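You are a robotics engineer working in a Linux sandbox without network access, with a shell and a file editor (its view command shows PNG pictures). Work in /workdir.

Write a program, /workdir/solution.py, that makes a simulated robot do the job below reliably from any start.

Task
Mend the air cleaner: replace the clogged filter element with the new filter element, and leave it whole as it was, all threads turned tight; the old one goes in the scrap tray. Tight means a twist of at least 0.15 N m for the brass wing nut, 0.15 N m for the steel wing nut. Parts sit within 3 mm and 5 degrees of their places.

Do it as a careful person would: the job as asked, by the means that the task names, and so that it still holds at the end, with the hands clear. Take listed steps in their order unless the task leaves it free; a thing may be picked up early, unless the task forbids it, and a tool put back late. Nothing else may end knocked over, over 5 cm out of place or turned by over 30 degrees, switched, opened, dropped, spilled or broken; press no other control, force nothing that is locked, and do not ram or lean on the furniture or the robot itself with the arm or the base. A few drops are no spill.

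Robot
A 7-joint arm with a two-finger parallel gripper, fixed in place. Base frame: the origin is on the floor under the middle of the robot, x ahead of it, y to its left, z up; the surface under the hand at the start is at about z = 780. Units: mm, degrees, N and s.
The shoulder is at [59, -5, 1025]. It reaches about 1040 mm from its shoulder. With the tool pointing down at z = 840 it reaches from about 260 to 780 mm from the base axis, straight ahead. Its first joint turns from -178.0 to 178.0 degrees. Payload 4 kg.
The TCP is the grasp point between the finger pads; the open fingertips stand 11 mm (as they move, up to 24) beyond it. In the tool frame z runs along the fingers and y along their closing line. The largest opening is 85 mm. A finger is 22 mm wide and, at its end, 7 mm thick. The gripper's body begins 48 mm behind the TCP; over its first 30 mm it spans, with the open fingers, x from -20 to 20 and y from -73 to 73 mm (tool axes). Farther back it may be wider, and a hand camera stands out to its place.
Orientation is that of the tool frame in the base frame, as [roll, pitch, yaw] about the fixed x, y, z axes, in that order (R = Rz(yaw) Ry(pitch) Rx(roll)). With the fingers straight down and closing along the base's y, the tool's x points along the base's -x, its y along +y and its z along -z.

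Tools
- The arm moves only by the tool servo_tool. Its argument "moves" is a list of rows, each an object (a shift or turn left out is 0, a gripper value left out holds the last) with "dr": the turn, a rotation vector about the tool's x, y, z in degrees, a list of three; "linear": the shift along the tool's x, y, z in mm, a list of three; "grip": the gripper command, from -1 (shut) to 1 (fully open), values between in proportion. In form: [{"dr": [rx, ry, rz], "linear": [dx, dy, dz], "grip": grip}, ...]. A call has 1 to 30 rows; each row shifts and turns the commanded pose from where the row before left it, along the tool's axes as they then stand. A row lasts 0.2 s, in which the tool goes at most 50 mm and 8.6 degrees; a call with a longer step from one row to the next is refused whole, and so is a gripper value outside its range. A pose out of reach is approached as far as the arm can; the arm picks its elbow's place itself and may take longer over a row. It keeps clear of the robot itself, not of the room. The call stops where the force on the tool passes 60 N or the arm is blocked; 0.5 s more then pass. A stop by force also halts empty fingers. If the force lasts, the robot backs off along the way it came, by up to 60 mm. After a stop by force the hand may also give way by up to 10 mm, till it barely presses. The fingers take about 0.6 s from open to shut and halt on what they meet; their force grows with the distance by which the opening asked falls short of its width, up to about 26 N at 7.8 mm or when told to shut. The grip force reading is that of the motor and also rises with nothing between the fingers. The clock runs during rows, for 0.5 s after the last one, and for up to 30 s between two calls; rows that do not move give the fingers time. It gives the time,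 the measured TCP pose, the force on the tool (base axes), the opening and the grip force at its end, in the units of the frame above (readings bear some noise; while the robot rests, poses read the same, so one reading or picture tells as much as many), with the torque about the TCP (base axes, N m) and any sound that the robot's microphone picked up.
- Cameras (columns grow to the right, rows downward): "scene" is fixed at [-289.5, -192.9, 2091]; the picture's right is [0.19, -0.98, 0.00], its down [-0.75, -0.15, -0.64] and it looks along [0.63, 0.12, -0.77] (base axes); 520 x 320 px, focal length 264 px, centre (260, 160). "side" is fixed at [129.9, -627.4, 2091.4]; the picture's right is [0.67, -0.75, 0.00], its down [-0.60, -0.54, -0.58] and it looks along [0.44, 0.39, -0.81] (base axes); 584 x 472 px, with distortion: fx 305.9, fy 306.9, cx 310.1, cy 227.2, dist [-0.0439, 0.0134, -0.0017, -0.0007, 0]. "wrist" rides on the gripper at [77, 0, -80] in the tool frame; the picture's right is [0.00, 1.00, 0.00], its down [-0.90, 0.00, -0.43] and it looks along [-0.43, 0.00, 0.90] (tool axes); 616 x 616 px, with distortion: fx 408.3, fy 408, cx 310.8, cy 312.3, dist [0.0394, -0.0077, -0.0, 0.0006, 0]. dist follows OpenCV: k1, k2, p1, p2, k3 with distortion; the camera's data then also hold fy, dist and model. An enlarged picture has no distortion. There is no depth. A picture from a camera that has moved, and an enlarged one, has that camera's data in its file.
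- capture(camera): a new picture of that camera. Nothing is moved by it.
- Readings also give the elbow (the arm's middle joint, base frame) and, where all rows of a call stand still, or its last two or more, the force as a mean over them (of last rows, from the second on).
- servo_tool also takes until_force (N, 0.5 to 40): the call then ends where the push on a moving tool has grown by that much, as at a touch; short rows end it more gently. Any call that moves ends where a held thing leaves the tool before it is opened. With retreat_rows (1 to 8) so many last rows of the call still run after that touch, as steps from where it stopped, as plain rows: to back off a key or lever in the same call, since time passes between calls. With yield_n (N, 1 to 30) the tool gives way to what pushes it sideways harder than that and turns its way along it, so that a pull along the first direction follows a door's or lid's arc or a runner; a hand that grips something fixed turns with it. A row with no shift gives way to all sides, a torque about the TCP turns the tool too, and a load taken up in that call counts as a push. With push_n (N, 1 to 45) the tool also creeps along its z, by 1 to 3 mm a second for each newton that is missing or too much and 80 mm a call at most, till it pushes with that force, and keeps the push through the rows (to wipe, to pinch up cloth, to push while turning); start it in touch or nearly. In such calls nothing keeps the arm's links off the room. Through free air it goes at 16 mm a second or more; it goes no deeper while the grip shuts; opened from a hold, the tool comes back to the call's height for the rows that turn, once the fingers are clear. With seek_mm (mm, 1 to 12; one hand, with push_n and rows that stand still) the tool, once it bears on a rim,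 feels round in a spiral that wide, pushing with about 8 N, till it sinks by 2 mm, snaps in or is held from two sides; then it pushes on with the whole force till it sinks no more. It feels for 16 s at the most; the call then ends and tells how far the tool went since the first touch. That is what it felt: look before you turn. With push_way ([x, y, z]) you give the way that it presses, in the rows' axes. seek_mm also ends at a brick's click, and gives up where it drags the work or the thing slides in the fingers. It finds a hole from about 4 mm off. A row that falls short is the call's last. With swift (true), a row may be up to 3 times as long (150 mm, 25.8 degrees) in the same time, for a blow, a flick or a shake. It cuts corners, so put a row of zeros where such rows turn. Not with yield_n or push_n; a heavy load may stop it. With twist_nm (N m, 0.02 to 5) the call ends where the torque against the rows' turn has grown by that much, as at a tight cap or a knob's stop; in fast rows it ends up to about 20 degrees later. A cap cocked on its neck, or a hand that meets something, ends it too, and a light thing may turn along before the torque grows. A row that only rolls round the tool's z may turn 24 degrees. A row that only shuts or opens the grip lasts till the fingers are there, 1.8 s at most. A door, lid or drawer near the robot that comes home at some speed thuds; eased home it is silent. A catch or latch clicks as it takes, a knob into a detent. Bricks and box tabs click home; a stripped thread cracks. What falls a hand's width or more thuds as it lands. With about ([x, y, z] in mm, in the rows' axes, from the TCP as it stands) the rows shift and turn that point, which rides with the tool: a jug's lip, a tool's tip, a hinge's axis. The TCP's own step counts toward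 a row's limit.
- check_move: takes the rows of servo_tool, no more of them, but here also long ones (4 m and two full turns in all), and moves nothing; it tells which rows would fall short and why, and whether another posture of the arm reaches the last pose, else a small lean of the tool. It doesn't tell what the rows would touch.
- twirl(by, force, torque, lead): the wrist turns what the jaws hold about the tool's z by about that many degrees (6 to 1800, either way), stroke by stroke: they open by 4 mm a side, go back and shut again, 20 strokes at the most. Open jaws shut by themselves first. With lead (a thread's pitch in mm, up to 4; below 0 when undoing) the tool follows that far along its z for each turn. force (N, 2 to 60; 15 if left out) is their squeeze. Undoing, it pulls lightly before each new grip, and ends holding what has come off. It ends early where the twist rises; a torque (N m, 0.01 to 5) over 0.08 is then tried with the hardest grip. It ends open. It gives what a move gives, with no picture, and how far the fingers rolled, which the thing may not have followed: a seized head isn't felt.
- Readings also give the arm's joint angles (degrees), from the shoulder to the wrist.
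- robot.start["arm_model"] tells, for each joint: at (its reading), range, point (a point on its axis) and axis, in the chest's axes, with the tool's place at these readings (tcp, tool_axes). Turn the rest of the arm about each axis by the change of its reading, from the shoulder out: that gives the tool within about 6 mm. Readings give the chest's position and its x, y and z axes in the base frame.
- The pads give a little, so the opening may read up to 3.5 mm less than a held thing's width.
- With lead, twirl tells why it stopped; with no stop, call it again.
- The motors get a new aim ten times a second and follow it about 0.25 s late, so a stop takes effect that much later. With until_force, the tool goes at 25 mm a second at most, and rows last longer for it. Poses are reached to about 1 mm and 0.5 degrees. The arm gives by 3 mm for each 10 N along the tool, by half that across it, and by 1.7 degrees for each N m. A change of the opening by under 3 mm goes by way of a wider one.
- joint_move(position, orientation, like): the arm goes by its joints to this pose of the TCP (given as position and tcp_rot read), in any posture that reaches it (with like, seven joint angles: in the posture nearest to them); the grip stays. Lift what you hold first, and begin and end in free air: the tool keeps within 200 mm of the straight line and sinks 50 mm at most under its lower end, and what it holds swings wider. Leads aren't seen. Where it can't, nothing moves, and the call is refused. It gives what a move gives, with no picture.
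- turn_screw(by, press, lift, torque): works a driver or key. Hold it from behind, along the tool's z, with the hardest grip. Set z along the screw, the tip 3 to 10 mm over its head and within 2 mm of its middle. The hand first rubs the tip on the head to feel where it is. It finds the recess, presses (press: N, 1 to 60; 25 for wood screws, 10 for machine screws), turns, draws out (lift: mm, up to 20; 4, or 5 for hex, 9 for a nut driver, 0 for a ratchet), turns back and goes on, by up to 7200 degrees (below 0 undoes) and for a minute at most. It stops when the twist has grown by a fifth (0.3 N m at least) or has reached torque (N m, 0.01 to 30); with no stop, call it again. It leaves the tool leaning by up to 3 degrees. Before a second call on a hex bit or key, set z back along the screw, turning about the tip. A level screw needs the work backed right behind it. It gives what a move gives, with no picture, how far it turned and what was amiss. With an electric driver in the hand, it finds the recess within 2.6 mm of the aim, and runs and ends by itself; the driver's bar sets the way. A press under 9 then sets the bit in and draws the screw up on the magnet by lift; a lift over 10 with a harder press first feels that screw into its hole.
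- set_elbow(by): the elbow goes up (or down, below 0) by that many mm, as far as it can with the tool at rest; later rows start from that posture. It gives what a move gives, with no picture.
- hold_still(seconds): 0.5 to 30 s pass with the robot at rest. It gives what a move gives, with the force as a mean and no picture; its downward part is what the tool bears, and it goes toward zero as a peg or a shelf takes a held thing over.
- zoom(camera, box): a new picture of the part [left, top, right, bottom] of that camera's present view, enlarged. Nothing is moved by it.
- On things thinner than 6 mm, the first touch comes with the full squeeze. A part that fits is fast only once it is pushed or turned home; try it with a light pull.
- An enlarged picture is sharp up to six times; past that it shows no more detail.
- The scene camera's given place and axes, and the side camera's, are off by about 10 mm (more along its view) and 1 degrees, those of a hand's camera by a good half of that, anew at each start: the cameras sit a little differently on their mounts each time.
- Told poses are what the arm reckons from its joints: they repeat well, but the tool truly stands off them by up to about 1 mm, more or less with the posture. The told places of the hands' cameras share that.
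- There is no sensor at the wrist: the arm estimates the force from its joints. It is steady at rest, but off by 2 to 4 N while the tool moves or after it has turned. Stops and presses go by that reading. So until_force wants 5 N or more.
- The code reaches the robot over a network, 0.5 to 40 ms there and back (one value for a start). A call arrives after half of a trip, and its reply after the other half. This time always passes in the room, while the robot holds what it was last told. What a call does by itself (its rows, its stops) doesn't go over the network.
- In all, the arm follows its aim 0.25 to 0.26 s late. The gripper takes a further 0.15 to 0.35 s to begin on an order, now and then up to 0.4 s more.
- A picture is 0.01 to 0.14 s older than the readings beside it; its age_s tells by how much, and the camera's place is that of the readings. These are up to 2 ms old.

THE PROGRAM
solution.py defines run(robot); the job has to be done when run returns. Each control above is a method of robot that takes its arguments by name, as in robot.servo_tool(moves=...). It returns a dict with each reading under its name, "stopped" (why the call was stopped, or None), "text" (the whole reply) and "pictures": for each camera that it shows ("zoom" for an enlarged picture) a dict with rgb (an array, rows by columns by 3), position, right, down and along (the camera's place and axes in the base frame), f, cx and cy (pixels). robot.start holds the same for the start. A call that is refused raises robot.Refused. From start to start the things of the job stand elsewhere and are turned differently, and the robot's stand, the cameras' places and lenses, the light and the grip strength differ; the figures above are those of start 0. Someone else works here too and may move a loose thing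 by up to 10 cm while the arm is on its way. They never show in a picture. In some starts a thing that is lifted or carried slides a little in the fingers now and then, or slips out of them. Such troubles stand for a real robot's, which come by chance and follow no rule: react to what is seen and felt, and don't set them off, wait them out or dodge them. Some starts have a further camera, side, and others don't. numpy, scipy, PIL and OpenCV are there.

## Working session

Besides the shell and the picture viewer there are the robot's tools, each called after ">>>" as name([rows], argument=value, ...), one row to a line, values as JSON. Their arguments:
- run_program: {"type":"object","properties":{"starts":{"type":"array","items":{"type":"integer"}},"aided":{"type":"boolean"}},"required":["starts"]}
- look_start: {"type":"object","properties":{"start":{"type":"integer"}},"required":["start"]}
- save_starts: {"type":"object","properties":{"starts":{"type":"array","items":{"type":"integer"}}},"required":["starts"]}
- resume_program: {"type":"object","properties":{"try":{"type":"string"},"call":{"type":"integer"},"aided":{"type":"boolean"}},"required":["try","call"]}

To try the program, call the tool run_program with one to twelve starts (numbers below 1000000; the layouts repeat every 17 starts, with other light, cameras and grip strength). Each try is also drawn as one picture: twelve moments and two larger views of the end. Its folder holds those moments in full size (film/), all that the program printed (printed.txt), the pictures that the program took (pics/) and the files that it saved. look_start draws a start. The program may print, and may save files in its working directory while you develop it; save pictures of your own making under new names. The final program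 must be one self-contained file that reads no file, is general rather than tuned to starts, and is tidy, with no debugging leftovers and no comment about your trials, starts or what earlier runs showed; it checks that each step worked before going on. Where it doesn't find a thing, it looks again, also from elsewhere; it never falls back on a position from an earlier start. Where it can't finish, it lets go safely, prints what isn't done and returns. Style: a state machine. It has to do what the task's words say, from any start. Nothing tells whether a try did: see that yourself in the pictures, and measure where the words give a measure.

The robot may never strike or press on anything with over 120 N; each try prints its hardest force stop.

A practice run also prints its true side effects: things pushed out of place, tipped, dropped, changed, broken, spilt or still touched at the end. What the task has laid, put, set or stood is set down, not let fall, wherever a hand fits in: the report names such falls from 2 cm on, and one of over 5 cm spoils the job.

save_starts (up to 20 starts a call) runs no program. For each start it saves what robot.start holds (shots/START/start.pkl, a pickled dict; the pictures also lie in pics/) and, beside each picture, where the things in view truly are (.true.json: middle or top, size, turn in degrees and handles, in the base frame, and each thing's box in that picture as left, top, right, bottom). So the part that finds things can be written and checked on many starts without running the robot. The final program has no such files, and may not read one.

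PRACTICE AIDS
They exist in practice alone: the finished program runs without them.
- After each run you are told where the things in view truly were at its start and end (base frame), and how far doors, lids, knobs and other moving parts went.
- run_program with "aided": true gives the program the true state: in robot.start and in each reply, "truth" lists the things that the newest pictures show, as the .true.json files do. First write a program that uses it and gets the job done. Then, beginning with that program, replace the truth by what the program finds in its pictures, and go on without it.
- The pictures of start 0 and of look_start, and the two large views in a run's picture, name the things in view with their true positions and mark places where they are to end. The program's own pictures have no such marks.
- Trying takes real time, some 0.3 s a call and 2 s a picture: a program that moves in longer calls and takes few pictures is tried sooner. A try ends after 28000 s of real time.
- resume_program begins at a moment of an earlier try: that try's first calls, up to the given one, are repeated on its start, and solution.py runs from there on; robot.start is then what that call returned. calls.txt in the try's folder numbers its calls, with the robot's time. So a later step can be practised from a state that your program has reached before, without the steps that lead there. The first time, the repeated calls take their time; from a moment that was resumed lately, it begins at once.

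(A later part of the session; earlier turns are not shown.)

```bash
cd /workdir && ls && ls runs | tail -30 && wc -l src/* && cat mk.sh && cat src/1_head.py
```

```text
__pycache__
e1.py
ed.py
final.py
lg.sh
lib.py
m.py
mk.sh
mont.py
off.py
p.py
park.py
pics
res.sh
runs
shots
solution.py
src
src_v1
src_v2
start0
t1.py
t10.py
t2.py
t3.py
t4.py
t5.py
t6.py
t7.py
t8.py
t9.py
v
vis.py
vv.py
x_drop.py
021_start25
021_start26
021_start30
021_start31
021_start32
021_start33
022_start100
022_start101
022_start102
022_start103
022_start104
022_start105
022_start106
022_start107
022_start108
022_start109
022_start110
022_start111
023_start0
023_start1
023_start10
023_start11
023_start2
023_start3
023_start4
023_start5
023_start6
023_start7
023_start8
023_start9
   90 src/1_head.py
  270 src/2_vision.py
  268 src/3_arm.py
  753 src/4_job.py
  137 src/9_dev.py
 1518 total
cd /workdir
cat src/1_head.py src/2_vision.py src/3_arm.py src/4_job.py > final.py
if [ "$1" = final ]; then cp final.py solution.py; else cat final.py src/9_dev.py > solution.py; fi
python -m py_compile solution.py && wc -l final.py
"""Mends the air cleaner: strips it, swaps the filter element and builds it up again.

Units are mm, degrees, N and N m. The place of a thing is the middle of its foot.
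"""
from collections import Counter
from contextlib import suppress
from dataclasses import dataclass, replace
from enum import Enum, auto

import cv2
import numpy as np
from scipy import ndimage
from scipy.optimize import least_squares
from scipy.spatial.transform import Rotation


# ---------------------------------------------------------------- the parts

@dataclass(frozen=True)
class Part:
    name: str
    rings: tuple        # radii of the outer and inner edge of its top face
    face: float         # height of that face over its foot
    tint: tuple         # colour of that face: log(red / green), log(blue / green)
    radius: float = 0   # overall radius
    height: float = 0   # overall height
    seat: float = 0     # height of its foot over the bench when it is fitted
    hold: float = 0     # height of the TCP over its foot when it is gripped
    pitch: float = 0    # thread pitch of a nut
    thread: float = 0   # how far a nut rises until it is off its thread

    @property
    def width(self):
        return 2 * self.rings[0]

    @property
    def thread_angle(self):
        return 360 * self.thread / self.pitch


STEEL_NUT = Part("steel wing nut", (8.92, 3.78), 10, (0, 0), 20, 20, 152, 25.5, 1.0, 6.5)
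COVER = Part("red cover", (22.9, 4.15), 94, (0.95, 0.07), 43, 94, 58, 102.5)
BRASS_NUT = Part("brass wing nut", (8.92, 4.5), 11.3, (0.24, -1.0), 17, 20, 122, 25.5, 1.25, 8.5)
PLATE = Part("retaining plate", (28.4, 4.73), 9, (0, 0), 29, 9, 113, 20.5)
SLEEVE = Part("foam sleeve", (29.05, 24.55), 52, (-0.05, -0.03), 29, 52, 58, 59)
OLD_ELEMENT = Part("clogged filter element", (22.9, 4.73), 55, (0.26, -0.42), 23, 55, 58, 61)
NEW_ELEMENT = Part("new filter element", (22.9, 4.73), 55, (0.04, -0.6), 23, 55, 58, 61)
DISH = Part("dish of the housing", (47.8, 44.3), 66, (0, 0), 48)
STUD = Part("stud", (3.0, 2.02), 163, (0, 0), 3)

BENCH_GUESS = 780       # the bench's height before it has been felt
CARRY_HEIGHT = 180      # what is carried stays this far over the bench
HOUSING = ((96, 28), (60, 66), (3, 163))    # radius and height of its base, its dish and its stud
TRAY_SIDE, TRAY_HEIGHT, TRAY_FLOOR = 115, 30, 4
TIP_LENGTH = 23.9       # nearly shut fingertips stand this far beyond the TCP
UP = np.array([0.0, 0.0, 1.0])


def wrap(angle, period=360):
    return (angle + period / 2) % period - period / 2


def unit(heading):
    return np.array([np.cos(np.radians(heading)), np.sin(np.radians(heading)), 0.0])


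def at_height(point, z):
    return np.array([point[0], point[1], z], float)


def apart(a, b):
    return float(np.hypot(a[0] - b[0], a[1] - b[1]))


def turned(rotation_vector):
    return Rotation.from_rotvec(rotation_vector, degrees=True).as_matrix()


def attitude(heading, lean=0.0):
    """Tool axes with the fingers down, the tool's x along heading, leaning that way by lean."""
    return turned(heading * UP) @ np.diag([1.0, -1.0, -1.0]) @ turned([0, lean, 0])


def square_to(normal):
    """Two unit vectors at right angles to normal; the base's x and y where it points up."""
    first = np.cross([0, 1, 0] if abs(normal[1]) < 0.9 else [0, 0, 1], normal)
    first = first / np.linalg.norm(first)
    return first, np.cross(normal, first)
```

```bash
cd /workdir && cat src/2_vision.py
```

```text
# ---------------------------------------------------------------- seeing

class View:
    """A picture with its camera. mount corrects the camera's place and axes, in its own frame."""

    def __init__(self, picture, mount=np.zeros(6), white=np.ones(3)):
        self.picture = picture
        self.rgb = (picture["rgb"] / white).astype(np.float32)
        axes = np.array([picture["right"], picture["down"], picture["along"]], float).T
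        self.origin = np.array(picture["position"], float) + axes @ mount[:3]
        self.axes = axes @ turned(mount[3:])
        self.focal = np.array([picture["f"], picture.get("fy", picture["f"])], float)
        self.middle = np.array([picture["cx"], picture["cy"]], float)
        self.distortion = np.array(picture.get("dist", np.zeros(5)), float)

    def project(self, points):
        local = (np.asarray(points, float) - self.origin) @ self.axes
        depth = np.maximum(local[..., 2], 1e-3)
        x, y = local[..., 0] / depth, local[..., 1] / depth
        k1, k2, p1, p2, k3 = self.distortion
        r2 = np.minimum(x * x + y * y, 2.5)
        gain = 1 + r2 * (k1 + r2 * (k2 + r2 * k3))
        bent = [x * gain + 2 * p1 * x * y + p2 * (r2 + 2 * x * x),
                y * gain + p1 * (r2 + 2 * y * y) + 2 * p2 * x * y]
        return np.stack(bent, -1) * self.focal + self.middle

    def rays(self, pixels):
        flat = (np.array(pixels, float).reshape(-1, 1, 2) - self.middle) / self.focal
        flat = cv2.undistortPoints(flat, np.eye(3), self.distortion).reshape(-1, 2)
        return np.c_[flat, np.ones(len(flat))] @ self.axes.T

    def meet(self, rays, point, normal=UP):
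        """Where rays from the camera meet the plane through point."""
        return self.origin + rays * ((point - self.origin) @ normal / (rays @ normal))[:, None]

    def pixel_size(self, point):
        return max((point - self.origin) @ self.axes[:, 2], 1.0) / self.focal[0]

    def sample(self, points, image=None):
        """The picture's values at a grid of points, and which of those are in view."""
        image = self.rgb if image is None else image
        u, v = np.moveaxis(self.project(points).astype(np.float32), -1, 0)
        inside = (u > 0) & (u < image.shape[1] - 1) & (v > 0) & (v < image.shape[0] - 1)
        return cv2.remap(image, u, v, cv2.INTER_LINEAR, borderMode=cv2.BORDER_REPLICATE), inside


@dataclass
class Sighting:
    part: Part
    centre: np.ndarray  # middle of the top face
    normal: np.ndarray  # the way that the top face looks
    support: float      # share of the face's edges that the picture shows
    wings: float = 0.0  # heading of a nut's wings

    @property
    def foot(self):
        return self.centre - self.part.face * self.normal

    @property
    def tilt(self):
        return float(np.degrees(np.arccos(np.clip(self.normal[2], -1, 1))))


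def plane_grid(centre, half, step, normal=UP):
    first, second = square_to(normal)
    ticks = np.arange(-int(half / step), int(half / step) + 1) * step
    return centre + ticks[None, :, None] * first + ticks[:, None, None] * second


def tint_of(rgb):
    logs = np.log(np.maximum(rgb, 0) + 4)
    return logs[..., [0, 2]] - logs[..., [1]]


def edge_field(image, inside):
    """Edge directions as doubled angles, so that light-to-dark and dark-to-light count alike."""
    image = cv2.GaussianBlur(image, (0, 0), 1.0)
    gx, gy = cv2.Sobel(image, cv2.CV_32F, 1, 0) / 8, cv2.Sobel(image, cv2.CV_32F, 0, 1) / 8
    xx, yy, xy = (gx * gx).sum(2), (gy * gy).sum(2), (gx * gy).sum(2)
    weight = inside / (xx + yy + 9)
    return (xx - yy) * weight, 2 * xy * weight


def correlate(image, kernel):
    return cv2.filter2D(image, -1, kernel.astype(np.float32), borderType=cv2.BORDER_CONSTANT)


def outline_score(field, weight, direction):
    """How well edges follow an outline, given as a kernel with the direction across it."""
    weight = weight / weight.sum()
    return (correlate(field[0], weight * np.cos(2 * direction))
            + correlate(field[1], weight * np.sin(2 * direction)))


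def spot_face(view, part, centre, half, normal=UP, skip=()):
    """The likeliest place of a part's top face in a plane, within half of centre, and its score.

    What lies in line with one of the points in skip is passed over.
    """
    outer, inner = part.rings
    step = max(0.8 * view.pixel_size(centre), inner / 24, (half + outer) / 400)
    grid = plane_grid(centre, half + outer + 4 * step, step, normal)
    image, inside = view.sample(grid)
    field = edge_field(image, inside)
    reach = int(outer / step) + 2
    y, x = np.mgrid[-reach:reach + 1, -reach:reach + 1]
    radius, direction = np.hypot(x, y), np.arctan2(y, x)
    score = sum(outline_score(field, np.maximum(0, 1 - abs(radius - ring / step)), direction)
                for ring in part.rings) / 2
    band = abs(radius - (outer + inner) / 2 / step) < max(0.3 * (outer - inner) / step, 0.8)
    miss = np.linalg.norm(tint_of(correlate(image, band / band.sum())) - part.tint, axis=-1)
    score = score / (1 + (miss / (0.2 + 0.3 * np.hypot(*part.tint))) ** 4)
    score[np.linalg.norm(grid - centre, axis=-1) > half] = -1
    for point in view.meet(np.reshape(skip, (-1, 3)) - view.origin, centre, normal):
        score[np.linalg.norm(grid - point, axis=-1) < outer + 3] = -1
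    best = np.unravel_index(score.argmax(), score.shape)
    return grid[best], float(score[best])


def ring_edges(view, centre, normal, radius, band, count=120):
    """Points of the sharpest edge within band of a circle."""
    first, second = square_to(normal)
    angles = np.linspace(0, 2 * np.pi, count, endpoint=False)
    outward = np.outer(np.cos(angles), first) + np.outer(np.sin(angles), second)
    offsets = np.linspace(-band, band, 41)
    strips, inside = view.sample(centre + outward[:, None] * (radius + offsets)[None, :, None])
    blur = max(1.5, 0.6 * view.pixel_size(centre) / (band / 20))
    strips = cv2.GaussianBlur(strips, (0, 0), sigmaX=blur, sigmaY=0.5, borderType=cv2.BORDER_REPLICATE)
    slope = np.linalg.norm(np.gradient(strips, axis=1), axis=2)
    peak = slope[:, 2:-2].argmax(1) + 2
    before, top, after = (slope[np.arange(count), peak + shift] for shift in (-1, 0, 1))
    good = inside.all(1) & (top > before) & (top > after) & (top > 0.1 * np.percentile(top, 75))
    found = offsets[peak] + band / 40 * (before - after) / np.minimum(before - 2 * top + after, -1e-6)
    return (centre + outward * (radius + found)[:, None])[good]


def fit_face(view, part, centre, normal=UP, loose=False):
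    """Fits the face's two circles to the picture; loose also frees its height and its tilt."""
    pixel = view.pixel_size(centre)
    narrow = min(max(0.6, 2.5 * pixel), 0.45 * (part.rings[0] - part.rings[1]))
    wide = min(2.5 * narrow, 0.45 * (part.rings[0] - part.rings[1]))
    for band in (wide, wide, narrow) if loose else (wide, narrow):
        edges = [ring_edges(view, centre, normal, ring, band) for ring in part.rings]
        radii = np.repeat(part.rings, [len(points) for points in edges])
        if len(radii) < 30:
            return Sighting(part, centre, normal, 0.0)
        rays = np.concatenate(edges) - view.origin
        frame = np.array([*square_to(normal), normal])

        def pose(change):
            change = np.r_[change, np.zeros(5 - len(change))]
            return centre + change[:3] @ frame, turned(change[3:] @ frame[:2]) @ normal

        def misfit(change):
            middle, facing = pose(change)
            return np.linalg.norm(view.meet(rays, middle, facing) - middle, axis=1) - radii

        fit = least_squares(misfit, np.zeros(5 if loose else 2), loss="cauchy", f_scale=band / 6)
        centre, normal = pose(fit.x)
    return Sighting(part, centre, normal, float((abs(fit.fun) < narrow / 2).sum() / 240))


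def wing_heading(view, part, centre):
    """Heading of the wings of an upright nut: where the colour round its hub stands out most."""
    headings = np.arange(0, 360, 2.0)
    outward = np.array([unit(heading) for heading in headings])
    ridge = np.array([(10.5, 4.5), (11.5, 6.5), (12.5, 8), (13.5, 9), (14.5, 9), (15.5, 8.5), (16, 7.5)])
    colours, _ = view.sample(centre + outward[:, None] * ridge[None, :, :1] + UP * ridge[None, :, 1:])
    tints = tint_of(colours)
    features = tints if any(part.tint) else np.dstack([tints, np.log(colours[..., 1] + 8)])
    contrast = np.linalg.norm(features - np.median(features, axis=0), axis=2)
    contrast = ndimage.gaussian_filter1d(np.minimum(contrast, 0.6).mean(1), 3.5, mode="wrap")
    return float(headings[(contrast[:90] + contrast[90:]).argmax()])


def find_part(view, part, foot, half, rises=(0,), skip=()):
    """An upright part within half of foot, or None. rises are the heights to try for it."""
    tries = [spot_face(view, part, foot + (part.face + rise) * UP, half, skip=skip) for rise in rises]
    centre, score = max(tries, key=lambda found: found[1])
    if score < 0.3:
        return None
    seen = fit_face(view, part, centre)
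    if seen.support < 0.3:
        return None
    if part.pitch:
        seen.wings = wing_heading(view, part, seen.centre)
    return seen


def crossing(origins, points):
    """The point nearest to the lines that run from origins through points."""
    ways = [(point - origin) / np.linalg.norm(point - origin) for origin, point in zip(origins, points)]
    across = [np.eye(3) - np.outer(way, way) for way in ways]
    return np.linalg.lstsq(sum(across), sum(a @ origin for a, origin in zip(across, origins)), rcond=None)[0]


def find_red(view, z):
    """Places at height z of red patches about as large as the cover, the best match first."""
    tint = tint_of(cv2.GaussianBlur(view.rgb, (0, 0), 0.8))
    red = (tint[..., 0] > 0.6) & (tint[..., 1] > -0.16)
    count, _, stats, middles = cv2.connectedComponentsWithStats(red.astype(np.uint8))
    found = []
    for label in range(1, count):
        ray = view.rays(middles[label])
        if ray[0, 2] < -0.2:
            place = view.meet(ray, z * UP)[0]
            size = stats[label, cv2.CC_STAT_AREA] * view.pixel_size(place) ** 2 / (2 * COVER.radius) ** 2
            if 0.08 < size < 2.5:
                found.append((abs(np.log(size)), place))
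    return [place for _, place in sorted(found, key=lambda item: item[0])]


def spot_tray(view, near, half, housing):
    """The likeliest place of the tray's square rim within half of near, off the housing, and its score."""
    step = 2.0
    grid = plane_grid(near + TRAY_HEIGHT * UP, half + 0.75 * TRAY_SIDE, step)
    field = edge_field(*view.sample(grid))
    allowed = ((np.linalg.norm(grid[..., :2] - near[:2], axis=-1) < half)
               & (np.linalg.norm(grid[..., :2] - housing[:2], axis=-1) > TRAY_SIDE))
    reach = int(0.72 * TRAY_SIDE / step)
    y, x = np.mgrid[-reach:reach + 1, -reach:reach + 1] * step
    best = np.zeros(allowed.shape)
    for angle in np.radians(np.arange(0, 90, 3.0)):
        a, b = x * np.cos(angle) + y * np.sin(angle), y * np.cos(angle) - x * np.sin(angle)
        sides = [outline_score(field, np.maximum(0, 1 - abs(across - sign * (TRAY_SIDE / 2 - 1)) / 3.5)
                               * (abs(along) < 0.4 * TRAY_SIDE), direction)
                 for across, along, direction in ((a, b, angle), (b, a, angle + np.pi / 2)) for sign in (1, -1)]
        best = np.maximum(best, allowed * (np.mean(sides, 0) + np.min(sides, 0)) / 2)
    return at_height(grid[np.unravel_index(best.argmax(), best.shape)], near[2]), float(best.max())


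def bare_bench(view):
    """The bench's colour, and a mask of the pixels that show it: wide, even and of one colour."""
    smooth = cv2.GaussianBlur(view.rgb, (0, 0), 2.0)
    logs = np.log(smooth + 8)
    slope = np.hypot(cv2.Sobel(logs, cv2.CV_32F, 1, 0), cv2.Sobel(logs, cv2.CV_32F, 0, 1)).max(2) / 8
    even = (slope < 0.014) & (np.linalg.norm(tint_of(smooth), axis=-1) < 0.35)
    even = ndimage.binary_opening(even, iterations=2)
    labels, _ = ndimage.label(even)
    sizes = np.bincount(labels[even], minlength=1)
    widest = labels == sizes.argmax()
    colour = np.median(smooth[widest], axis=0)
    alike = np.linalg.norm(tint_of(smooth) - tint_of(colour), axis=-1) < 0.1
    return colour, widest & alike


def fit_mount(observations, centre, keep_depth):
    """The camera's mount and the steel nut's place, from the edges of its hub in many pictures.

    Views with an upright tool cannot tell the camera's place along the tool from the nut's
    height, so either that place (keep_depth) or the height is held at its given value.
    """
    bare = [(dict(picture, rgb=np.zeros((1, 1, 3))), pixels) for picture, pixels in observations]
    tool_axis = -View(bare[0][0]).axes[2]

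    def misfit(values):
        mount, middle, radius = values[:6], values[6:9], values[9]
        parts = []
        for picture, pixels in bare:
            view = View(picture, mount)
            parts.append(np.linalg.norm(view.meet(view.rays(pixels), middle) - middle, axis=1) - radius)
        held = mount[:3] @ tool_axis if keep_depth else middle[2] - centre[2]
        return np.concatenate(parts + [mount[:3] / 60, mount[3:] / 6, [held] * 40])

    values = np.r_[np.zeros(6), centre, STEEL_NUT.rings[0]]
    values = least_squares(misfit, values, loss="soft_l1", f_scale=0.5).x
    fit = least_squares(misfit, values, loss="cauchy", f_scale=0.2)
    return fit.x[:6], fit.x[6:9], float(np.median(abs(fit.fun)))
```

```bash
cd /workdir && cat src/3_arm.py
```

```text
# ---------------------------------------------------------------- moving

class Setback(Exception):
    """A step did not work out; the job takes stock and tries again."""


class Stuck(Exception):
    """The job cannot go on."""


@dataclass
class Pose:
    position: np.ndarray
    heading: float
    lean: float = 0.0
    roll: float = 0.0

    @property
    def axes(self):
        return attitude(self.heading, self.lean) @ turned([self.roll, 0, 0])

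    def shifted(self, shift):
        return replace(self, position=self.position + shift)

    def raised(self, rise):
        return self.shifted(rise * UP)

    def at(self, z):
        return self.raised(z - self.position[2])


class Arm:
    """Moves the hand and takes its pictures. position and axes are measured; aim is what it was told."""

    def __init__(self, robot):
        self.robot = robot
        start = robot.start
        self.mount = np.zeros(6)
        self.white = np.ones(3)
        self.note(start)
        self.aim = self.measured()
        model = start["arm_model"]
        joints = np.array(model["point"], float)
        shoulder = at_height(joints[0], joints[1][2])
        self.shoulder = np.array(start["chest position"]) + shoulder @ np.array(start["chest axes"])
        self.span = np.linalg.norm(joints[3] - joints[1]) + np.linalg.norm(joints[5] - joints[3]) - 13
        self.hand_length = np.linalg.norm(model["tcp"] - joints[5])
        self.lens = start["pictures"]["wrist"]
        self.camera_place = (self.lens["position"] - self.position) @ self.axes
        self.camera_axes = self.axes.T @ View(self.lens).axes

    def note(self, reading):
        self.axes = Rotation.from_euler("xyz", reading["tcp_rot"], degrees=True).as_matrix()
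        self.position = np.array(reading["position"], float)
        self.gap, self.moment, self.stopped = reading["finger_gap"], reading["moment"], reading["stopped"]

    def measured(self):
        heading, pitch, roll = Rotation.from_matrix(self.axes @ attitude(0)).as_euler("ZYX", degrees=True)
        return Pose(self.position, heading, -pitch, roll)

    # ---- reach

    def bearing(self, point):
        """The direction from the shoulder to a point. The wrist is mid-range at that heading."""
        return float(np.degrees(np.arctan2(point[1] - self.shoulder[1], point[0] - self.shoulder[0])))

    def excess(self, pose):
        """By how much a pose lies too far out; zero or less where the arm reaches it."""
        wrist = pose.position - self.hand_length * pose.axes[:, 2] - self.shoulder
        return float(np.hypot(*wrist[:2]) - np.sqrt(max(self.span ** 2 - wrist[2] ** 2, 0)))

    def within_reach(self, pose):
        return pose.shifted(-max(self.excess(pose), 0) * unit(self.bearing(pose.position)))

    # ---- moves

    def swing_to(self, pose):
        """Goes to a pose by the joints, into a posture with the elbow up."""
        angles = Rotation.from_matrix(pose.axes).as_euler("xyz", degrees=True)
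        self.note(self.robot.joint_move(position=pose.position.tolist(), orientation=angles.tolist(),
                                        like=[self.bearing(pose.position), 20, 0, 80, 0, 60, 0]))
        self.aim = self.measured() if self.stopped else pose

    def move(self, goal, step=35.0, gap=None, pivot=np.zeros(3), **options):
        """Moves straight to goal, after setting the gap if one is given; tells whether it got there.

        The hand turns about pivot (tool frame), the way that keeps the wrist off its stops.
        """
        start = self.aim
        shift = goal.position - start.position + (goal.axes - start.axes) @ pivot
        before, after = self.bearing(start.position), self.bearing(goal.position)
        turn = wrap(after - before) + wrap(goal.heading - after) - wrap(start.heading - before)
        tip, roll, distance = goal.lean - start.lean, goal.roll - start.roll, np.linalg.norm(shift)
        turn_step = 12.0 if not (tip or roll or start.lean or start.roll) and distance < 10 else 7.5
        count = int(np.ceil(max(distance / step, np.linalg.norm([turn, tip, roll]) / turn_step - 0.05, 1)))

        def part_way(share):
            pose = Pose(start.position + share * shift, start.heading + share * turn,
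                        start.lean + share * tip, start.roll + share * roll)
            return pose.shifted((start.axes - pose.axes) @ pivot)

        poses = [part_way(share) for share in np.linspace(0, 1, count + 1)]
        rows = [] if gap is None else [self.grip_row(gap)]
        for here, there in zip(poses, poses[1:]):
            rotation = Rotation.from_matrix(here.axes.T @ there.axes).as_rotvec(degrees=True)
            rows.append({"linear": ((there.position - here.position) @ here.axes).round(4).tolist(),
                         "dr": rotation.round(4).tolist()})
        for first in range(0, len(rows), 30):
            self.note(self.robot.servo_tool(moves=rows[first:first + 30], **options))
            if self.stopped:
                now = self.measured()
                if "on the row's line" not in self.stopped:
                    self.aim = now
                elif distance > abs(turn):
                    self.aim = part_way((now.position - start.position) @ shift / distance ** 2)
                elif turn:
                    self.aim = part_way(0.5 + wrap(now.heading - start.heading - turn / 2) / turn)
                return False
        self.aim = replace(goal, heading=start.heading + turn)
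        return True

    def go(self, goal, **options):
        """A move through free air. What it falls short by refines the reckoning of the aim."""
        if not self.move(goal, **options):
            raise Setback(f"a move was {self.stopped.split(';')[0]}")
        off = self.position - self.aim.position
        if np.linalg.norm(off) > 8:
            self.aim = self.measured()
            raise Setback("the hand did not get to its goal")
        self.aim = self.aim.shifted((0.15 if np.linalg.norm(off) < 2 else 0.8) * off)

    def settle(self, goal):
        """Corrects the hand's place sideways, if it is further off than the joints' friction leaves it."""
        for _ in range(2):
            off = at_height(self.position - goal.position, 0)
            if np.linalg.norm(off) < 0.75:
                return
            self.aim = self.aim.shifted(0.6 * at_height(self.position - self.aim.position, 0))
            self.move(goal)

    def feel(self, z, force=8.0, step=4.0):
        """Moves the hand up or down to z at most; tells whether it met something on the way."""
        return not self.move(self.aim.at(z), step=step, until_force=force)

    def seek(self):
        """Presses down lightly and feels round until what the hand holds sinks into its place."""
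        self.note(self.robot.servo_tool(moves=[{}, {}], push_n=12, seek_mm=3, push_way=(-UP @ self.axes).tolist()))
        self.aim = self.measured()

    @staticmethod
    def grip_row(gap):
        return {"grip": float(np.clip(gap / 42.5 - 1, -1, 1))}

    def set_gap(self, gap):
        self.note(self.robot.servo_tool(moves=[self.grip_row(gap)]))

    # ---- senses

    def twist(self):
        """Creeps 6 degrees clockwise and gives the mean of the torque that the hand meets."""
        readings = []
        for _ in range(6):
            self.move(replace(self.aim, heading=self.aim.heading - 1))
            readings.append(self.moment[2])
        return float(np.mean(readings[2:]))

    def look(self, centre=None, half=0.0):
        """A view from the hand's camera: whole, or enlarged to show half round centre."""
        box = None if centre is None else self.frame(centre, half)
        if box:
            picture = self.robot.zoom(camera="wrist", box=box)["pictures"]["zoom"]
        else:
            picture = self.robot.capture(camera="wrist")["pictures"]["wrist"]
        self.axes = View(picture).axes @ self.camera_axes.T
        return self.view_of(picture)

    def view_of(self, picture):
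        """The picture as a view from where the hand's own readings put the camera."""
        pose = dict(zip(("right", "down", "along"), (self.axes @ self.camera_axes).T),
                    position=self.position + self.axes @ self.camera_place)
        return View({**picture, **pose}, self.mount, self.white)

    def frame(self, centre, half):
        """The box of the camera's present view that shows half round centre; None if that is most of it."""
        expected = self.view_of(self.lens)
        size = np.array(expected.rgb.shape[1::-1])
        rim = expected.project(centre + half * np.array([unit(angle) for angle in range(0, 360, 30)]))
        reach = max(np.ptp(rim, axis=0).max() / 2 + 4, size.min() / 12)
        if reach > 0.42 * size.min():
            return None
        middle = np.clip((rim.min(0) + rim.max(0)) / 2, reach, size - reach)
        return [int(value) for value in (*(middle - reach), *(middle + reach))]


# ---------------------------------------------------------------- room on the bench

class BenchMap:
    """Where the bench is bare, and how much room the hand has there."""

    CELL = 6.0
    UNKNOWN_THING = (14, 220)   # overhang and height allowed for
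    FRONT_EDGE = (0, 15)
    # The hand as boxes in the tool frame: from x, to x, half width, underside above the TCP.
    HAND = ((-22, 22, 75, 25), (-52, 0, 45, 58), (0, 97, 22, 58), (-52, 70, 52, 105))

    def __init__(self, centre, outward):
        self.z = centre[2]
        self.grid = plane_grid(centre, 560, self.CELL)
        self.front = (self.grid - centre) @ outward < 0
        self.bare = np.zeros(self.grid.shape[:2], bool)
        self.taken = self.bare.copy()
        self.strange = np.zeros((0, 4))

    def near(self, things, margin):
        """The cells within margin of any of the things (rows of x, y, radius, height)."""
        return np.any([np.hypot(self.grid[..., 0] - x, self.grid[..., 1] - y) < radius + margin
                       for x, y, radius, _ in things], axis=0)

    def shown_bare(self, view):
        shown, inside = view.sample(self.grid, bare_bench(view)[1].astype(np.float32))
        return inside & (shown > 0.5), inside

    def add(self, view):
        self.bare |= self.shown_bare(view)[0]

    def finish(self, known):
        """Takes what is neither bare nor one of the known things for something tall, or the bench's edge."""
        self.bare = ndimage.binary_opening(self.bare, np.ones((4, 4)))
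        self.taken |= self.near(known, 30)
        outline = cv2.convexHull(cv2.findNonZero(self.bare.astype(np.uint8)))
        within = ndimage.binary_erosion(cv2.fillConvexPoly(np.zeros(self.bare.shape), outline, 1), iterations=3)
        strange = ndimage.binary_opening(~(self.bare | self.taken), np.ones((2, 2)))
        rims = strange & ndimage.binary_dilation(~strange)
        sizes = np.where((self.front & ~within)[rims][:, None], self.FRONT_EDGE, self.UNKNOWN_THING)
        self.strange = np.c_[self.grid[rims][:, :2], sizes]

    def still_bare(self, view, place, known):
        """Tells whether nothing has come to stand round a place; what has is entered in the map."""
        bare, inside = self.shown_bare(view)
        watched = inside & self.bare & self.near([(*place[:2], 55, 0)], 0) & ~self.near(known, 20)
        filled = ndimage.binary_opening(watched & ~bare, np.ones((3, 3)))
        if filled.any():
            self.bare &= ~filled
            self.taken &= ~filled
            self.finish(known)
        return not filled.any()

    def bare_places(self, radius):
        room = ndimage.distance_transform_edt(ndimage.binary_closing(self.bare)) * self.CELL
        return self.grid[::2, ::2][room[::2, ::2] > radius]

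    def hand_room(self, pose, gap, known):
        """The least sideways distance from the hand to anything that stands high enough to meet it."""
        position, heading, lean = pose.position, pose.heading, pose.lean
        things = np.vstack([self.strange, known])
        offsets = things[:, :2] - position[:2]
        along, across = offsets @ unit(heading)[:2], abs(offsets @ unit(heading + 90)[:2])
        sine, cosine = np.sin(np.radians(lean)), np.cos(np.radians(lean))
        least = np.inf
        for back, front, half, under in ((-13, 13, gap / 2 + 12, -26), (-20, 20, gap / 2 + 32, 8)) + self.HAND:
            tall = self.z + things[:, 3] > position[2] + under * cosine + back * sine - 3
            ends = back * cosine - (under + 40) * sine, front * cosine - under * sine
            outside = np.maximum(np.maximum(ends[0] - along, along - ends[1]), 0)
            room = np.hypot(outside, np.maximum(across - half, 0)) - things[:, 2]
            least = min(least, room[tall].min(initial=np.inf))
        return float(least)
```

```bash
cd /workdir && sed -n 1,400p src/4_job.py
```

```text
# ---------------------------------------------------------------- the job

class Place(Enum):
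    STUD = auto()
    BENCH = auto()
    TRAY = auto()
    HAND = auto()
    ASTRAY = auto()     # upright, but on something else
    UNKNOWN = auto()


class State(Enum):
    FIND_CLEANER = auto()
    CALIBRATE = auto()
    MAP_BENCH = auto()
    NEXT_STEP = auto()
    TAKE_OFF = auto()
    SET_DOWN = auto()
    FETCH = auto()
    FIT = auto()
    START_THREAD = auto()
    SCREW_DOWN = auto()
    TAKE_STOCK = auto()
    LOCATE = auto()
    INSPECT = auto()
    FINISH = auto()
    GIVE_UP = auto()
    DONE = auto()


STEPS = ((STEEL_NUT, Place.BENCH), (COVER, Place.BENCH), (BRASS_NUT, Place.BENCH), (PLATE, Place.BENCH),
         (SLEEVE, Place.BENCH), (OLD_ELEMENT, Place.TRAY), (NEW_ELEMENT, Place.STUD), (SLEEVE, Place.STUD),
         (PLATE, Place.STUD), (BRASS_NUT, Place.STUD), (COVER, Place.STUD), (STEEL_NUT, Place.STUD))
LEANS = (0, 8, 16, 24, 32, 40)
SURVEY_LEAN = 25        # the hand's camera looks straight down at this lean
PAD_MIDDLE = 14         # the pads bear on a part about this far beyond the TCP
STROKE_GAP = 50         # the fingers pass round a nut's wings at this opening
TRAY_SCORE = 0.55       # a square outline that scores this much is the tray
ENOUGH_TWIST = 0.3      # well over the 0.15 N m that is asked for
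MOST_SETBACKS = 7       # for any one part


def pad_pose(part, foot, heading, lean=0.0):
    """The hand's pose when it grips a part that stands at foot."""
    pads = foot + (part.hold - PAD_MIDDLE + 11 * np.sin(np.radians(lean))) * UP
    return Pose(pads - PAD_MIDDLE * attitude(heading, lean)[:, 2], heading, lean)


def open_gap(part):
    return min(part.width + 18, 85)


class Job:
    def __init__(self, robot):
        self.robot = robot
        self.arm = Arm(robot)
        self.steps = list(STEPS)
        self.bench_z = BENCH_GUESS
        self.bench = None
        self.stud = None            # where the stud's axis meets the bench
        self.tray = None
        self.place = {part: Place.STUD for part, _ in STEPS}
        self.place[NEW_ELEMENT] = Place.UNKNOWN
        self.foot = {}              # last seen places of the parts
        self.held = None            # top face of the held part, in the tool frame
        self.first_look = None      # that face as the loose fit saw it when it was gripped
        self.undone = {STEEL_NUT: 0.0, BRASS_NUT: 0.0}  # degrees by which a nut is off its seat
        self.tight = set()
        self.inspected = False
        self.setbacks = Counter()

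    @property
    def part(self):
        return self.steps[0][0]

    @property
    def goal(self):
        return self.steps[0][1]

    def run(self):
        state = State.FIND_CLEANER
        while state is not State.DONE:
            try:
                state = getattr(self, state.name.lower())()
            except (Setback, self.robot.Refused) as setback:
                print(f"Setback with the {self.part.name}: {setback}.")
                self.setbacks[self.part] += 1
                if self.setbacks[self.part] > MOST_SETBACKS:
                    state = State.GIVE_UP
                else:
                    state = State.TAKE_STOCK if self.bench else State.FIND_CLEANER
            except Stuck as reason:
                print(f"Stuck: {reason}.")
                state = State.GIVE_UP

    # ---- getting about

    def travel_height(self):
        """The hand's height at which it passes over the cleaner with what it holds."""
        hanging = max(self.arm.position[2] - self.held_face().foot[2], 24) if self.held else 24
        return self.bench_z + CARRY_HEIGHT + hanging

    def travel(self, goal, gap=None):
        """Rises clear of the things on the bench and goes across to above the goal."""
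        arm, z = self.arm, self.travel_height()
        if arm.position[2] < z - 3:
            arm.go(arm.within_reach(arm.aim.at(z)), step=25)
        arm.go(arm.within_reach(goal.at(max(z, goal.position[2]))), gap=gap)

    def withdraw(self):
        """Draws the hand up gently from wherever it is; tells whether nothing held it back."""
        arm, z = self.arm, self.travel_height()
        return arm.position[2] > z - 3 or arm.move(arm.within_reach(arm.aim.at(z)), step=5, until_force=15)

    def overhead_pose(self, point, lean=0.0):
        """A low pose that puts the hand's camera straight above a point."""
        heading = self.arm.bearing(point)
        return Pose(point - attitude(heading, lean) @ self.arm.camera_place, heading, lean).at(self.bench_z)

    def survey_pose(self, point):
        """A high pose from which the hand's camera looks straight down at a point."""
        arm = self.arm
        pose = self.overhead_pose(point, SURVEY_LEAN).at(self.bench_z + 320)
        outward = unit(pose.heading)
        return arm.within_reach(pose.shifted(max(300 - (pose.position - arm.shoulder) @ outward, 0) * outward))

    def surveys(self, point):
        """Wide views of a point and then of its surroundings."""
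        out, side = unit(self.arm.bearing(point)), unit(self.arm.bearing(point) + 90)
        for forward, sideways in ((0, 0), (0, 220), (-140, 110), (-140, -110), (0, -220), (130, -110), (130, 110)):
            self.travel(self.survey_pose(point + forward * out + sideways * side))
            yield self.arm.look()

    def known_things(self, without=None):
        """Rows of x, y, radius and height for the things of the job."""
        things = [(*self.stud[:2], *size) for size in HOUSING] + [(*self.tray[:2], TRAY_SIDE / 2, TRAY_FLOOR)]
        things += [(*(self.tray + 0.6 * TRAY_SIDE * unit(angle))[:2], 12, TRAY_HEIGHT) for angle in range(0, 360, 15)]
        for part, place in self.place.items():
            if part is not without and place is Place.STUD:
                things.append((*self.stud[:2], part.radius, part.seat + part.height))
            elif part is not without and place in (Place.BENCH, Place.TRAY):
                things.append((*self.foot[part][:2], part.radius, part.height))
        return np.array(things)

    def seat(self, part):
        return self.stud + part.seat * UP

    def stud_foot(self, part):
        """Where a part's foot is on the stud: on its seat, or as far up as a nut is undone."""
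        return self.seat(part) + np.clip(self.undone.get(part, 0) / 360 * part.pitch, 0, part.thread) * UP

    def stud_leans(self, part):
        """The leans at which the arm can lift a part off the stud; a nut must turn upright."""
        clear, heading = self.stud + (STUD.face + 6) * UP, self.arm.bearing(self.stud)
        leans = [lean for lean in (LEANS[:1] if part.pitch else LEANS)
                 if self.arm.excess(pad_pose(part, clear, heading, lean)) < 0]
        if not leans:
            raise Stuck("the air cleaner is out of reach")
        return leans

    def best_grip(self, part, foot, leans, wings=None):
        """The merit, the room and the pose of the best way to bring the hand to a part at foot."""
        arm, known, bearing = self.arm, self.known_things(part), self.arm.bearing(foot)
        known = known[self.bench_z + known[:, 3] > foot[2] + 8]
        best = (-np.inf, -np.inf, None)
        for heading in bearing + np.arange(-150, 151, 15) if wings is None else (wings, wings + 180):
            for lean in leans:
                pose, turn = pad_pose(part, foot, heading, lean), abs(wrap(heading - bearing))
                stretch = max(arm.excess(pose.raised(CARRY_HEIGHT)), 0)
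                cost = 0.06 * turn + 0.6 * lean + 0.3 * stretch
                if turn < 160 and 25 - cost > best[0] and arm.excess(pose.raised(50)) < 0:
                    room = self.bench.hand_room(pose, open_gap(part), known)
                    if min(room, 25) - cost > best[0]:
                        best = (min(room, 25) - cost, room, pose)
        return best

    def parking_place(self, part, lean):
        """A bare place near the cleaner with room for the hand, and the heading to use there."""
        places = self.bench.bare_places(part.radius + 12)
        out = np.linalg.norm(places[:, :2] - self.arm.shoulder[:2], axis=1)
        keep = (out > 300) & (out < 690)
        for x, y, radius, _ in self.known_things(part):
            keep &= np.linalg.norm(places[:, :2] - (x, y), axis=1) > radius + part.radius + 15
        places, out = places[keep], out[keep]
        cost = 0.04 * np.linalg.norm(places[:, :2] - self.stud[:2], axis=1) + 0.05 * np.maximum(out - 560, 0)
        # The hand will have to come to the tray and to the new element while this part is parked.
        wanted = part.radius + (105 if part.height > NEW_ELEMENT.hold else 70)
        for later in (self.tray, self.foot[NEW_ELEMENT]):
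            cost += 0.6 * np.maximum(wanted - np.linalg.norm(places[:, :2] - later[:2], axis=1), 0)
        best = (-np.inf, None, None)
        for index in np.argsort(cost):
            if 25 - cost[index] < best[0]:
                break
            merit, room, pose = self.best_grip(part, places[index], [lean])
            if room > 0 and merit - cost[index] > best[0]:
                best = (merit - cost[index], places[index], pose.heading)
        if best[1] is None:
            raise Stuck(f"there is no room on the bench for the {part.name}")
        return at_height(best[1], self.bench_z), best[2]

    def free_place(self, part):
        """A parking place that is still bare when the camera looks down on it, and the heading for it."""
        for _ in range(5):
            foot, heading = self.parking_place(part, self.upright_lean())
            self.travel(self.overhead_pose(foot))
            if self.bench.still_bare(self.arm.look(), foot, self.known_things(part)):
                return foot, heading
        raise Stuck(f"no place on the bench stays free for the {part.name}")

    # ---- looking

    def sight(self, part, foot, half, rises=(0,)):
        view = self.arm.look(foot + part.face * UP, half + part.radius + 6)
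        return find_part(view, part, foot, half, rises)

    def pinpoint(self, part, foot):
        """Measures the place and the height of an upright part near foot from two sides, or gives None."""
        origins, centres = [], []
        for aside, half, rises in ((0, 30, range(-30, 31, 10)), (50, 14, range(-15, 16, 5))):
            pose = self.overhead_pose(foot)
            self.travel(pose.shifted(aside * pose.axes[:, 1]))
            view = self.arm.look(foot + part.face * UP, half + part.radius + 6)
            seen = find_part(view, part, foot, half, rises)
            if seen is None:
                return None
            foot = seen.foot
            origins.append(view.origin)
            centres.append(seen.centre)
        seen = find_part(view, part, crossing(origins, centres) - part.face * UP, 2)
        return seen if seen and seen.support > 0.45 and seen.foot[2] > self.bench_z - 5 else None

    def search(self, part, near):
        """Looks for an upright part at any height, first round near and then further afield."""
        skip = [foot + other.face * UP for other, foot in self.foot.items()
                if self.place[other] in (Place.BENCH, Place.TRAY)]
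        for view in self.surveys(at_height(near, self.bench_z)):
            for _ in range(2):
                lead = find_part(view, part, at_height(view.origin, self.bench_z), 340, range(0, 161, 20), skip)
                if lead is None:
                    break
                seen = self.pinpoint(part, lead.foot)
                if seen:
                    return seen
                skip.append(lead.centre)
        return None

    def locate_tray(self):
        self.travel(self.overhead_pose(self.tray))
        tray, score = spot_tray(self.arm.look(), self.tray, 40, self.stud)
        views = self.surveys(self.tray)
        while score < TRAY_SCORE:
            view = next(views, None)
            if view is None:
                raise Stuck("the scrap tray was not found")
            tray, score = spot_tray(view, at_height(view.origin, self.bench_z), 300, self.stud)
        self.tray = tray

    def locate_stud(self):
        """Measures where the stud stands, by its tip, with the camera straight above it."""
        near, views = self.stud, self.surveys(self.stud)
        while True:
            self.travel(self.overhead_pose(near))
            tip = self.sight(STUD, near, 6)
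            if tip:
                self.stud = tip.foot
                return
            view = next(views, None)
            if view is None:
                raise Stuck("the stud was not found")
            base = COVER if self.place[COVER] is Place.STUD else DISH
            seen = find_part(view, base, self.seat(base), 120)
            near = at_height(seen.centre, self.bench_z) if seen else self.stud

    def place_at(self, part, foot):
        """What an upright part with its foot there stands on."""
        height = foot[2] - self.bench_z
        if apart(foot, self.stud) < 4 and -10 < height - part.seat < (20 if part.pitch else 3):
            return Place.STUD
        if height < TRAY_FLOOR + 4 and apart(foot, self.tray) < (TRAY_SIDE + part.width) / 2 - 2:
            return Place.TRAY
        return Place.BENCH if height < 4 else Place.ASTRAY

    # ---- holding

    def in_hand(self, seen):
        axes = self.arm.axes
        return Sighting(seen.part, (seen.centre - self.arm.position) @ axes, seen.normal @ axes, seen.support)

    def held_face(self):
        """The top face of the held part as it stands now, in the base frame."""
        axes = self.arm.axes
        return Sighting(self.held.part, self.arm.position + axes @ self.held.centre, axes @ self.held.normal, 1.0)

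    def carrying(self):
        return self.place[self.part] is Place.HAND and self.arm.gap > 2

    def gripping(self, part):
        return -4.5 < self.arm.gap - part.width < 3

    def shut_on(self, part):
        self.arm.set_gap(0)
        if not self.gripping(part):
            raise Setback(f"the fingers shut to {self.arm.gap:.0f} mm")

    def note_grip(self, part, foot):
        """Notes how a gripped part, which stands upright at foot, sits in the fingers."""
        view = self.arm.look(foot + part.face * UP, part.radius + 12)
        across = self.arm.axes[:, 1]
        centre = foot + part.face * UP
        centre = centre - across * ((centre - self.arm.position) @ across)
        seen = fit_face(view, part, centre)
        if seen.support < 0.3 or apart(seen.centre, centre) > 2:
            seen.centre = centre
        self.held = self.in_hand(seen)
        self.first_look = self.in_hand(fit_face(view, part, seen.centre, loose=True))

    def check_held(self):
        """Looks at the held part and follows it if it has slid; tells whether it is held as it should be."""
        arm, part = self.arm, self.held.part
        if not self.carrying():
            raise Setback("it has left the hand")
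        view = arm.look(self.held_face().centre, part.radius + 12)
        expected = self.held_face()
        seen = fit_face(view, part, expected.centre, expected.normal)
        if seen.support > 0.8 * self.held.support and np.linalg.norm(seen.centre - expected.centre) < 0.4:
            return True
        tries = [(*spot_face(view, part, expected.centre - drop * UP, 12, normal), normal)
                 for drop in (-6, -3, 0, 3, 6, 10)
                 for normal in (turned(tilt * arm.axes[:, 1]) @ expected.normal for tilt in (-24, -12, 0, 12, 24))]
        centre, _, normal = max(tries, key=lambda found: found[1])
        seen = self.in_hand(fit_face(view, part, centre, normal, loose=True))
        if seen.support < 0.35:
            return False
        normal = self.held.normal + (seen.normal - self.first_look.normal) * [1, 0, 1]
        self.held = Sighting(part, self.held.centre + seen.centre - self.first_look.centre,
                             normal / np.linalg.norm(normal), self.held.support)
        self.first_look = seen
        return self.gripping(part)

    def upright_lean(self):
        """The lean of the hand at which the held part stands upright; a slight one is left out."""
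        lean = float(np.degrees(np.arctan2(self.held.normal[0], -self.held.normal[2])))
        return 0.0 if abs(lean) < (3 if self.held.part.pitch else 0.7) else lean

    def holding_pose(self, foot, heading):
        """The pose of the hand that stands the held part at foot."""
        lean = self.upright_lean()
        return Pose(foot + self.held.part.face * UP - attitude(heading, lean) @ self.held.centre, heading, lean)

    def feel_to(self, foot, **options):
        """Moves the held part up or down to the height of foot at most; tells whether it met something."""
        return self.arm.feel(self.arm.position[2] + foot[2] - self.held_face().foot[2], **options)

    def let_go(self, place, foot):
        """Opens the fingers, draws them up and makes sure that the part stands at foot."""
        part, self.held = self.part, None
        self.place[part], self.foot[part] = place, foot
        self.arm.set_gap(open_gap(part))
        self.arm.go(self.arm.aim.raised(45), step=15)
        seen = self.sight(part, foot, 12)
        if seen is None or apart(seen.foot, foot) > (3.5 if place is Place.STUD else 15):
            raise Setback("it does not stand where it was put")
        self.foot[part] = seen.foot

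    def close_in(self, part, foot, heading, lean):
        """Hovers over a part, looks at it closely, lowers the open fingers round it and grips it."""
        arm = self.arm
        hover = pad_pose(part, foot, heading, lean).raised(42)
        self.travel(hover, gap=min(part.width + 24, 85))
        if arm.position[2] > hover.position[2] + 3:
            arm.go(hover, step=5, until_force=12)
        seen = self.sight(part, foot, 10)
        if seen is None:
            raise Setback("it is not where it was")
        if part.pitch:
            heading += wrap(seen.wings - heading, 180)
        pose = pad_pose(part, seen.foot, heading, lean)
        arm.go(pose.raised(27), gap=open_gap(part))
        arm.go(pose, step=5, until_force=10)
        arm.settle(pose)
        self.shut_on(part)
        self.note_grip(part, seen.foot)

    def grip_on_stud(self, part):
        heading = self.arm.bearing(self.stud)
        if part.pitch:
            self.travel(self.overhead_pose(self.stud))
            seen = self.sight(part, self.stud_foot(part), 10)
            if seen is None:
                raise Setback("it is not seen on the stud")
            self.stud = at_height(seen.centre, self.bench_z)
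            heading += wrap(seen.wings - heading + 45, 180) - 45
        self.close_in(part, self.stud_foot(part), heading, self.stud_leans(part)[0])

    def lift(self):
        """Draws the held part gently up from what it stands on, and clear of the stud if it is on it."""
        arm, part, foot = self.arm, self.held.part, self.held_face().foot
        self.place[part] = Place.HAND
        self.tight.discard(part)
        on_stud = apart(foot, self.stud) < 4
```

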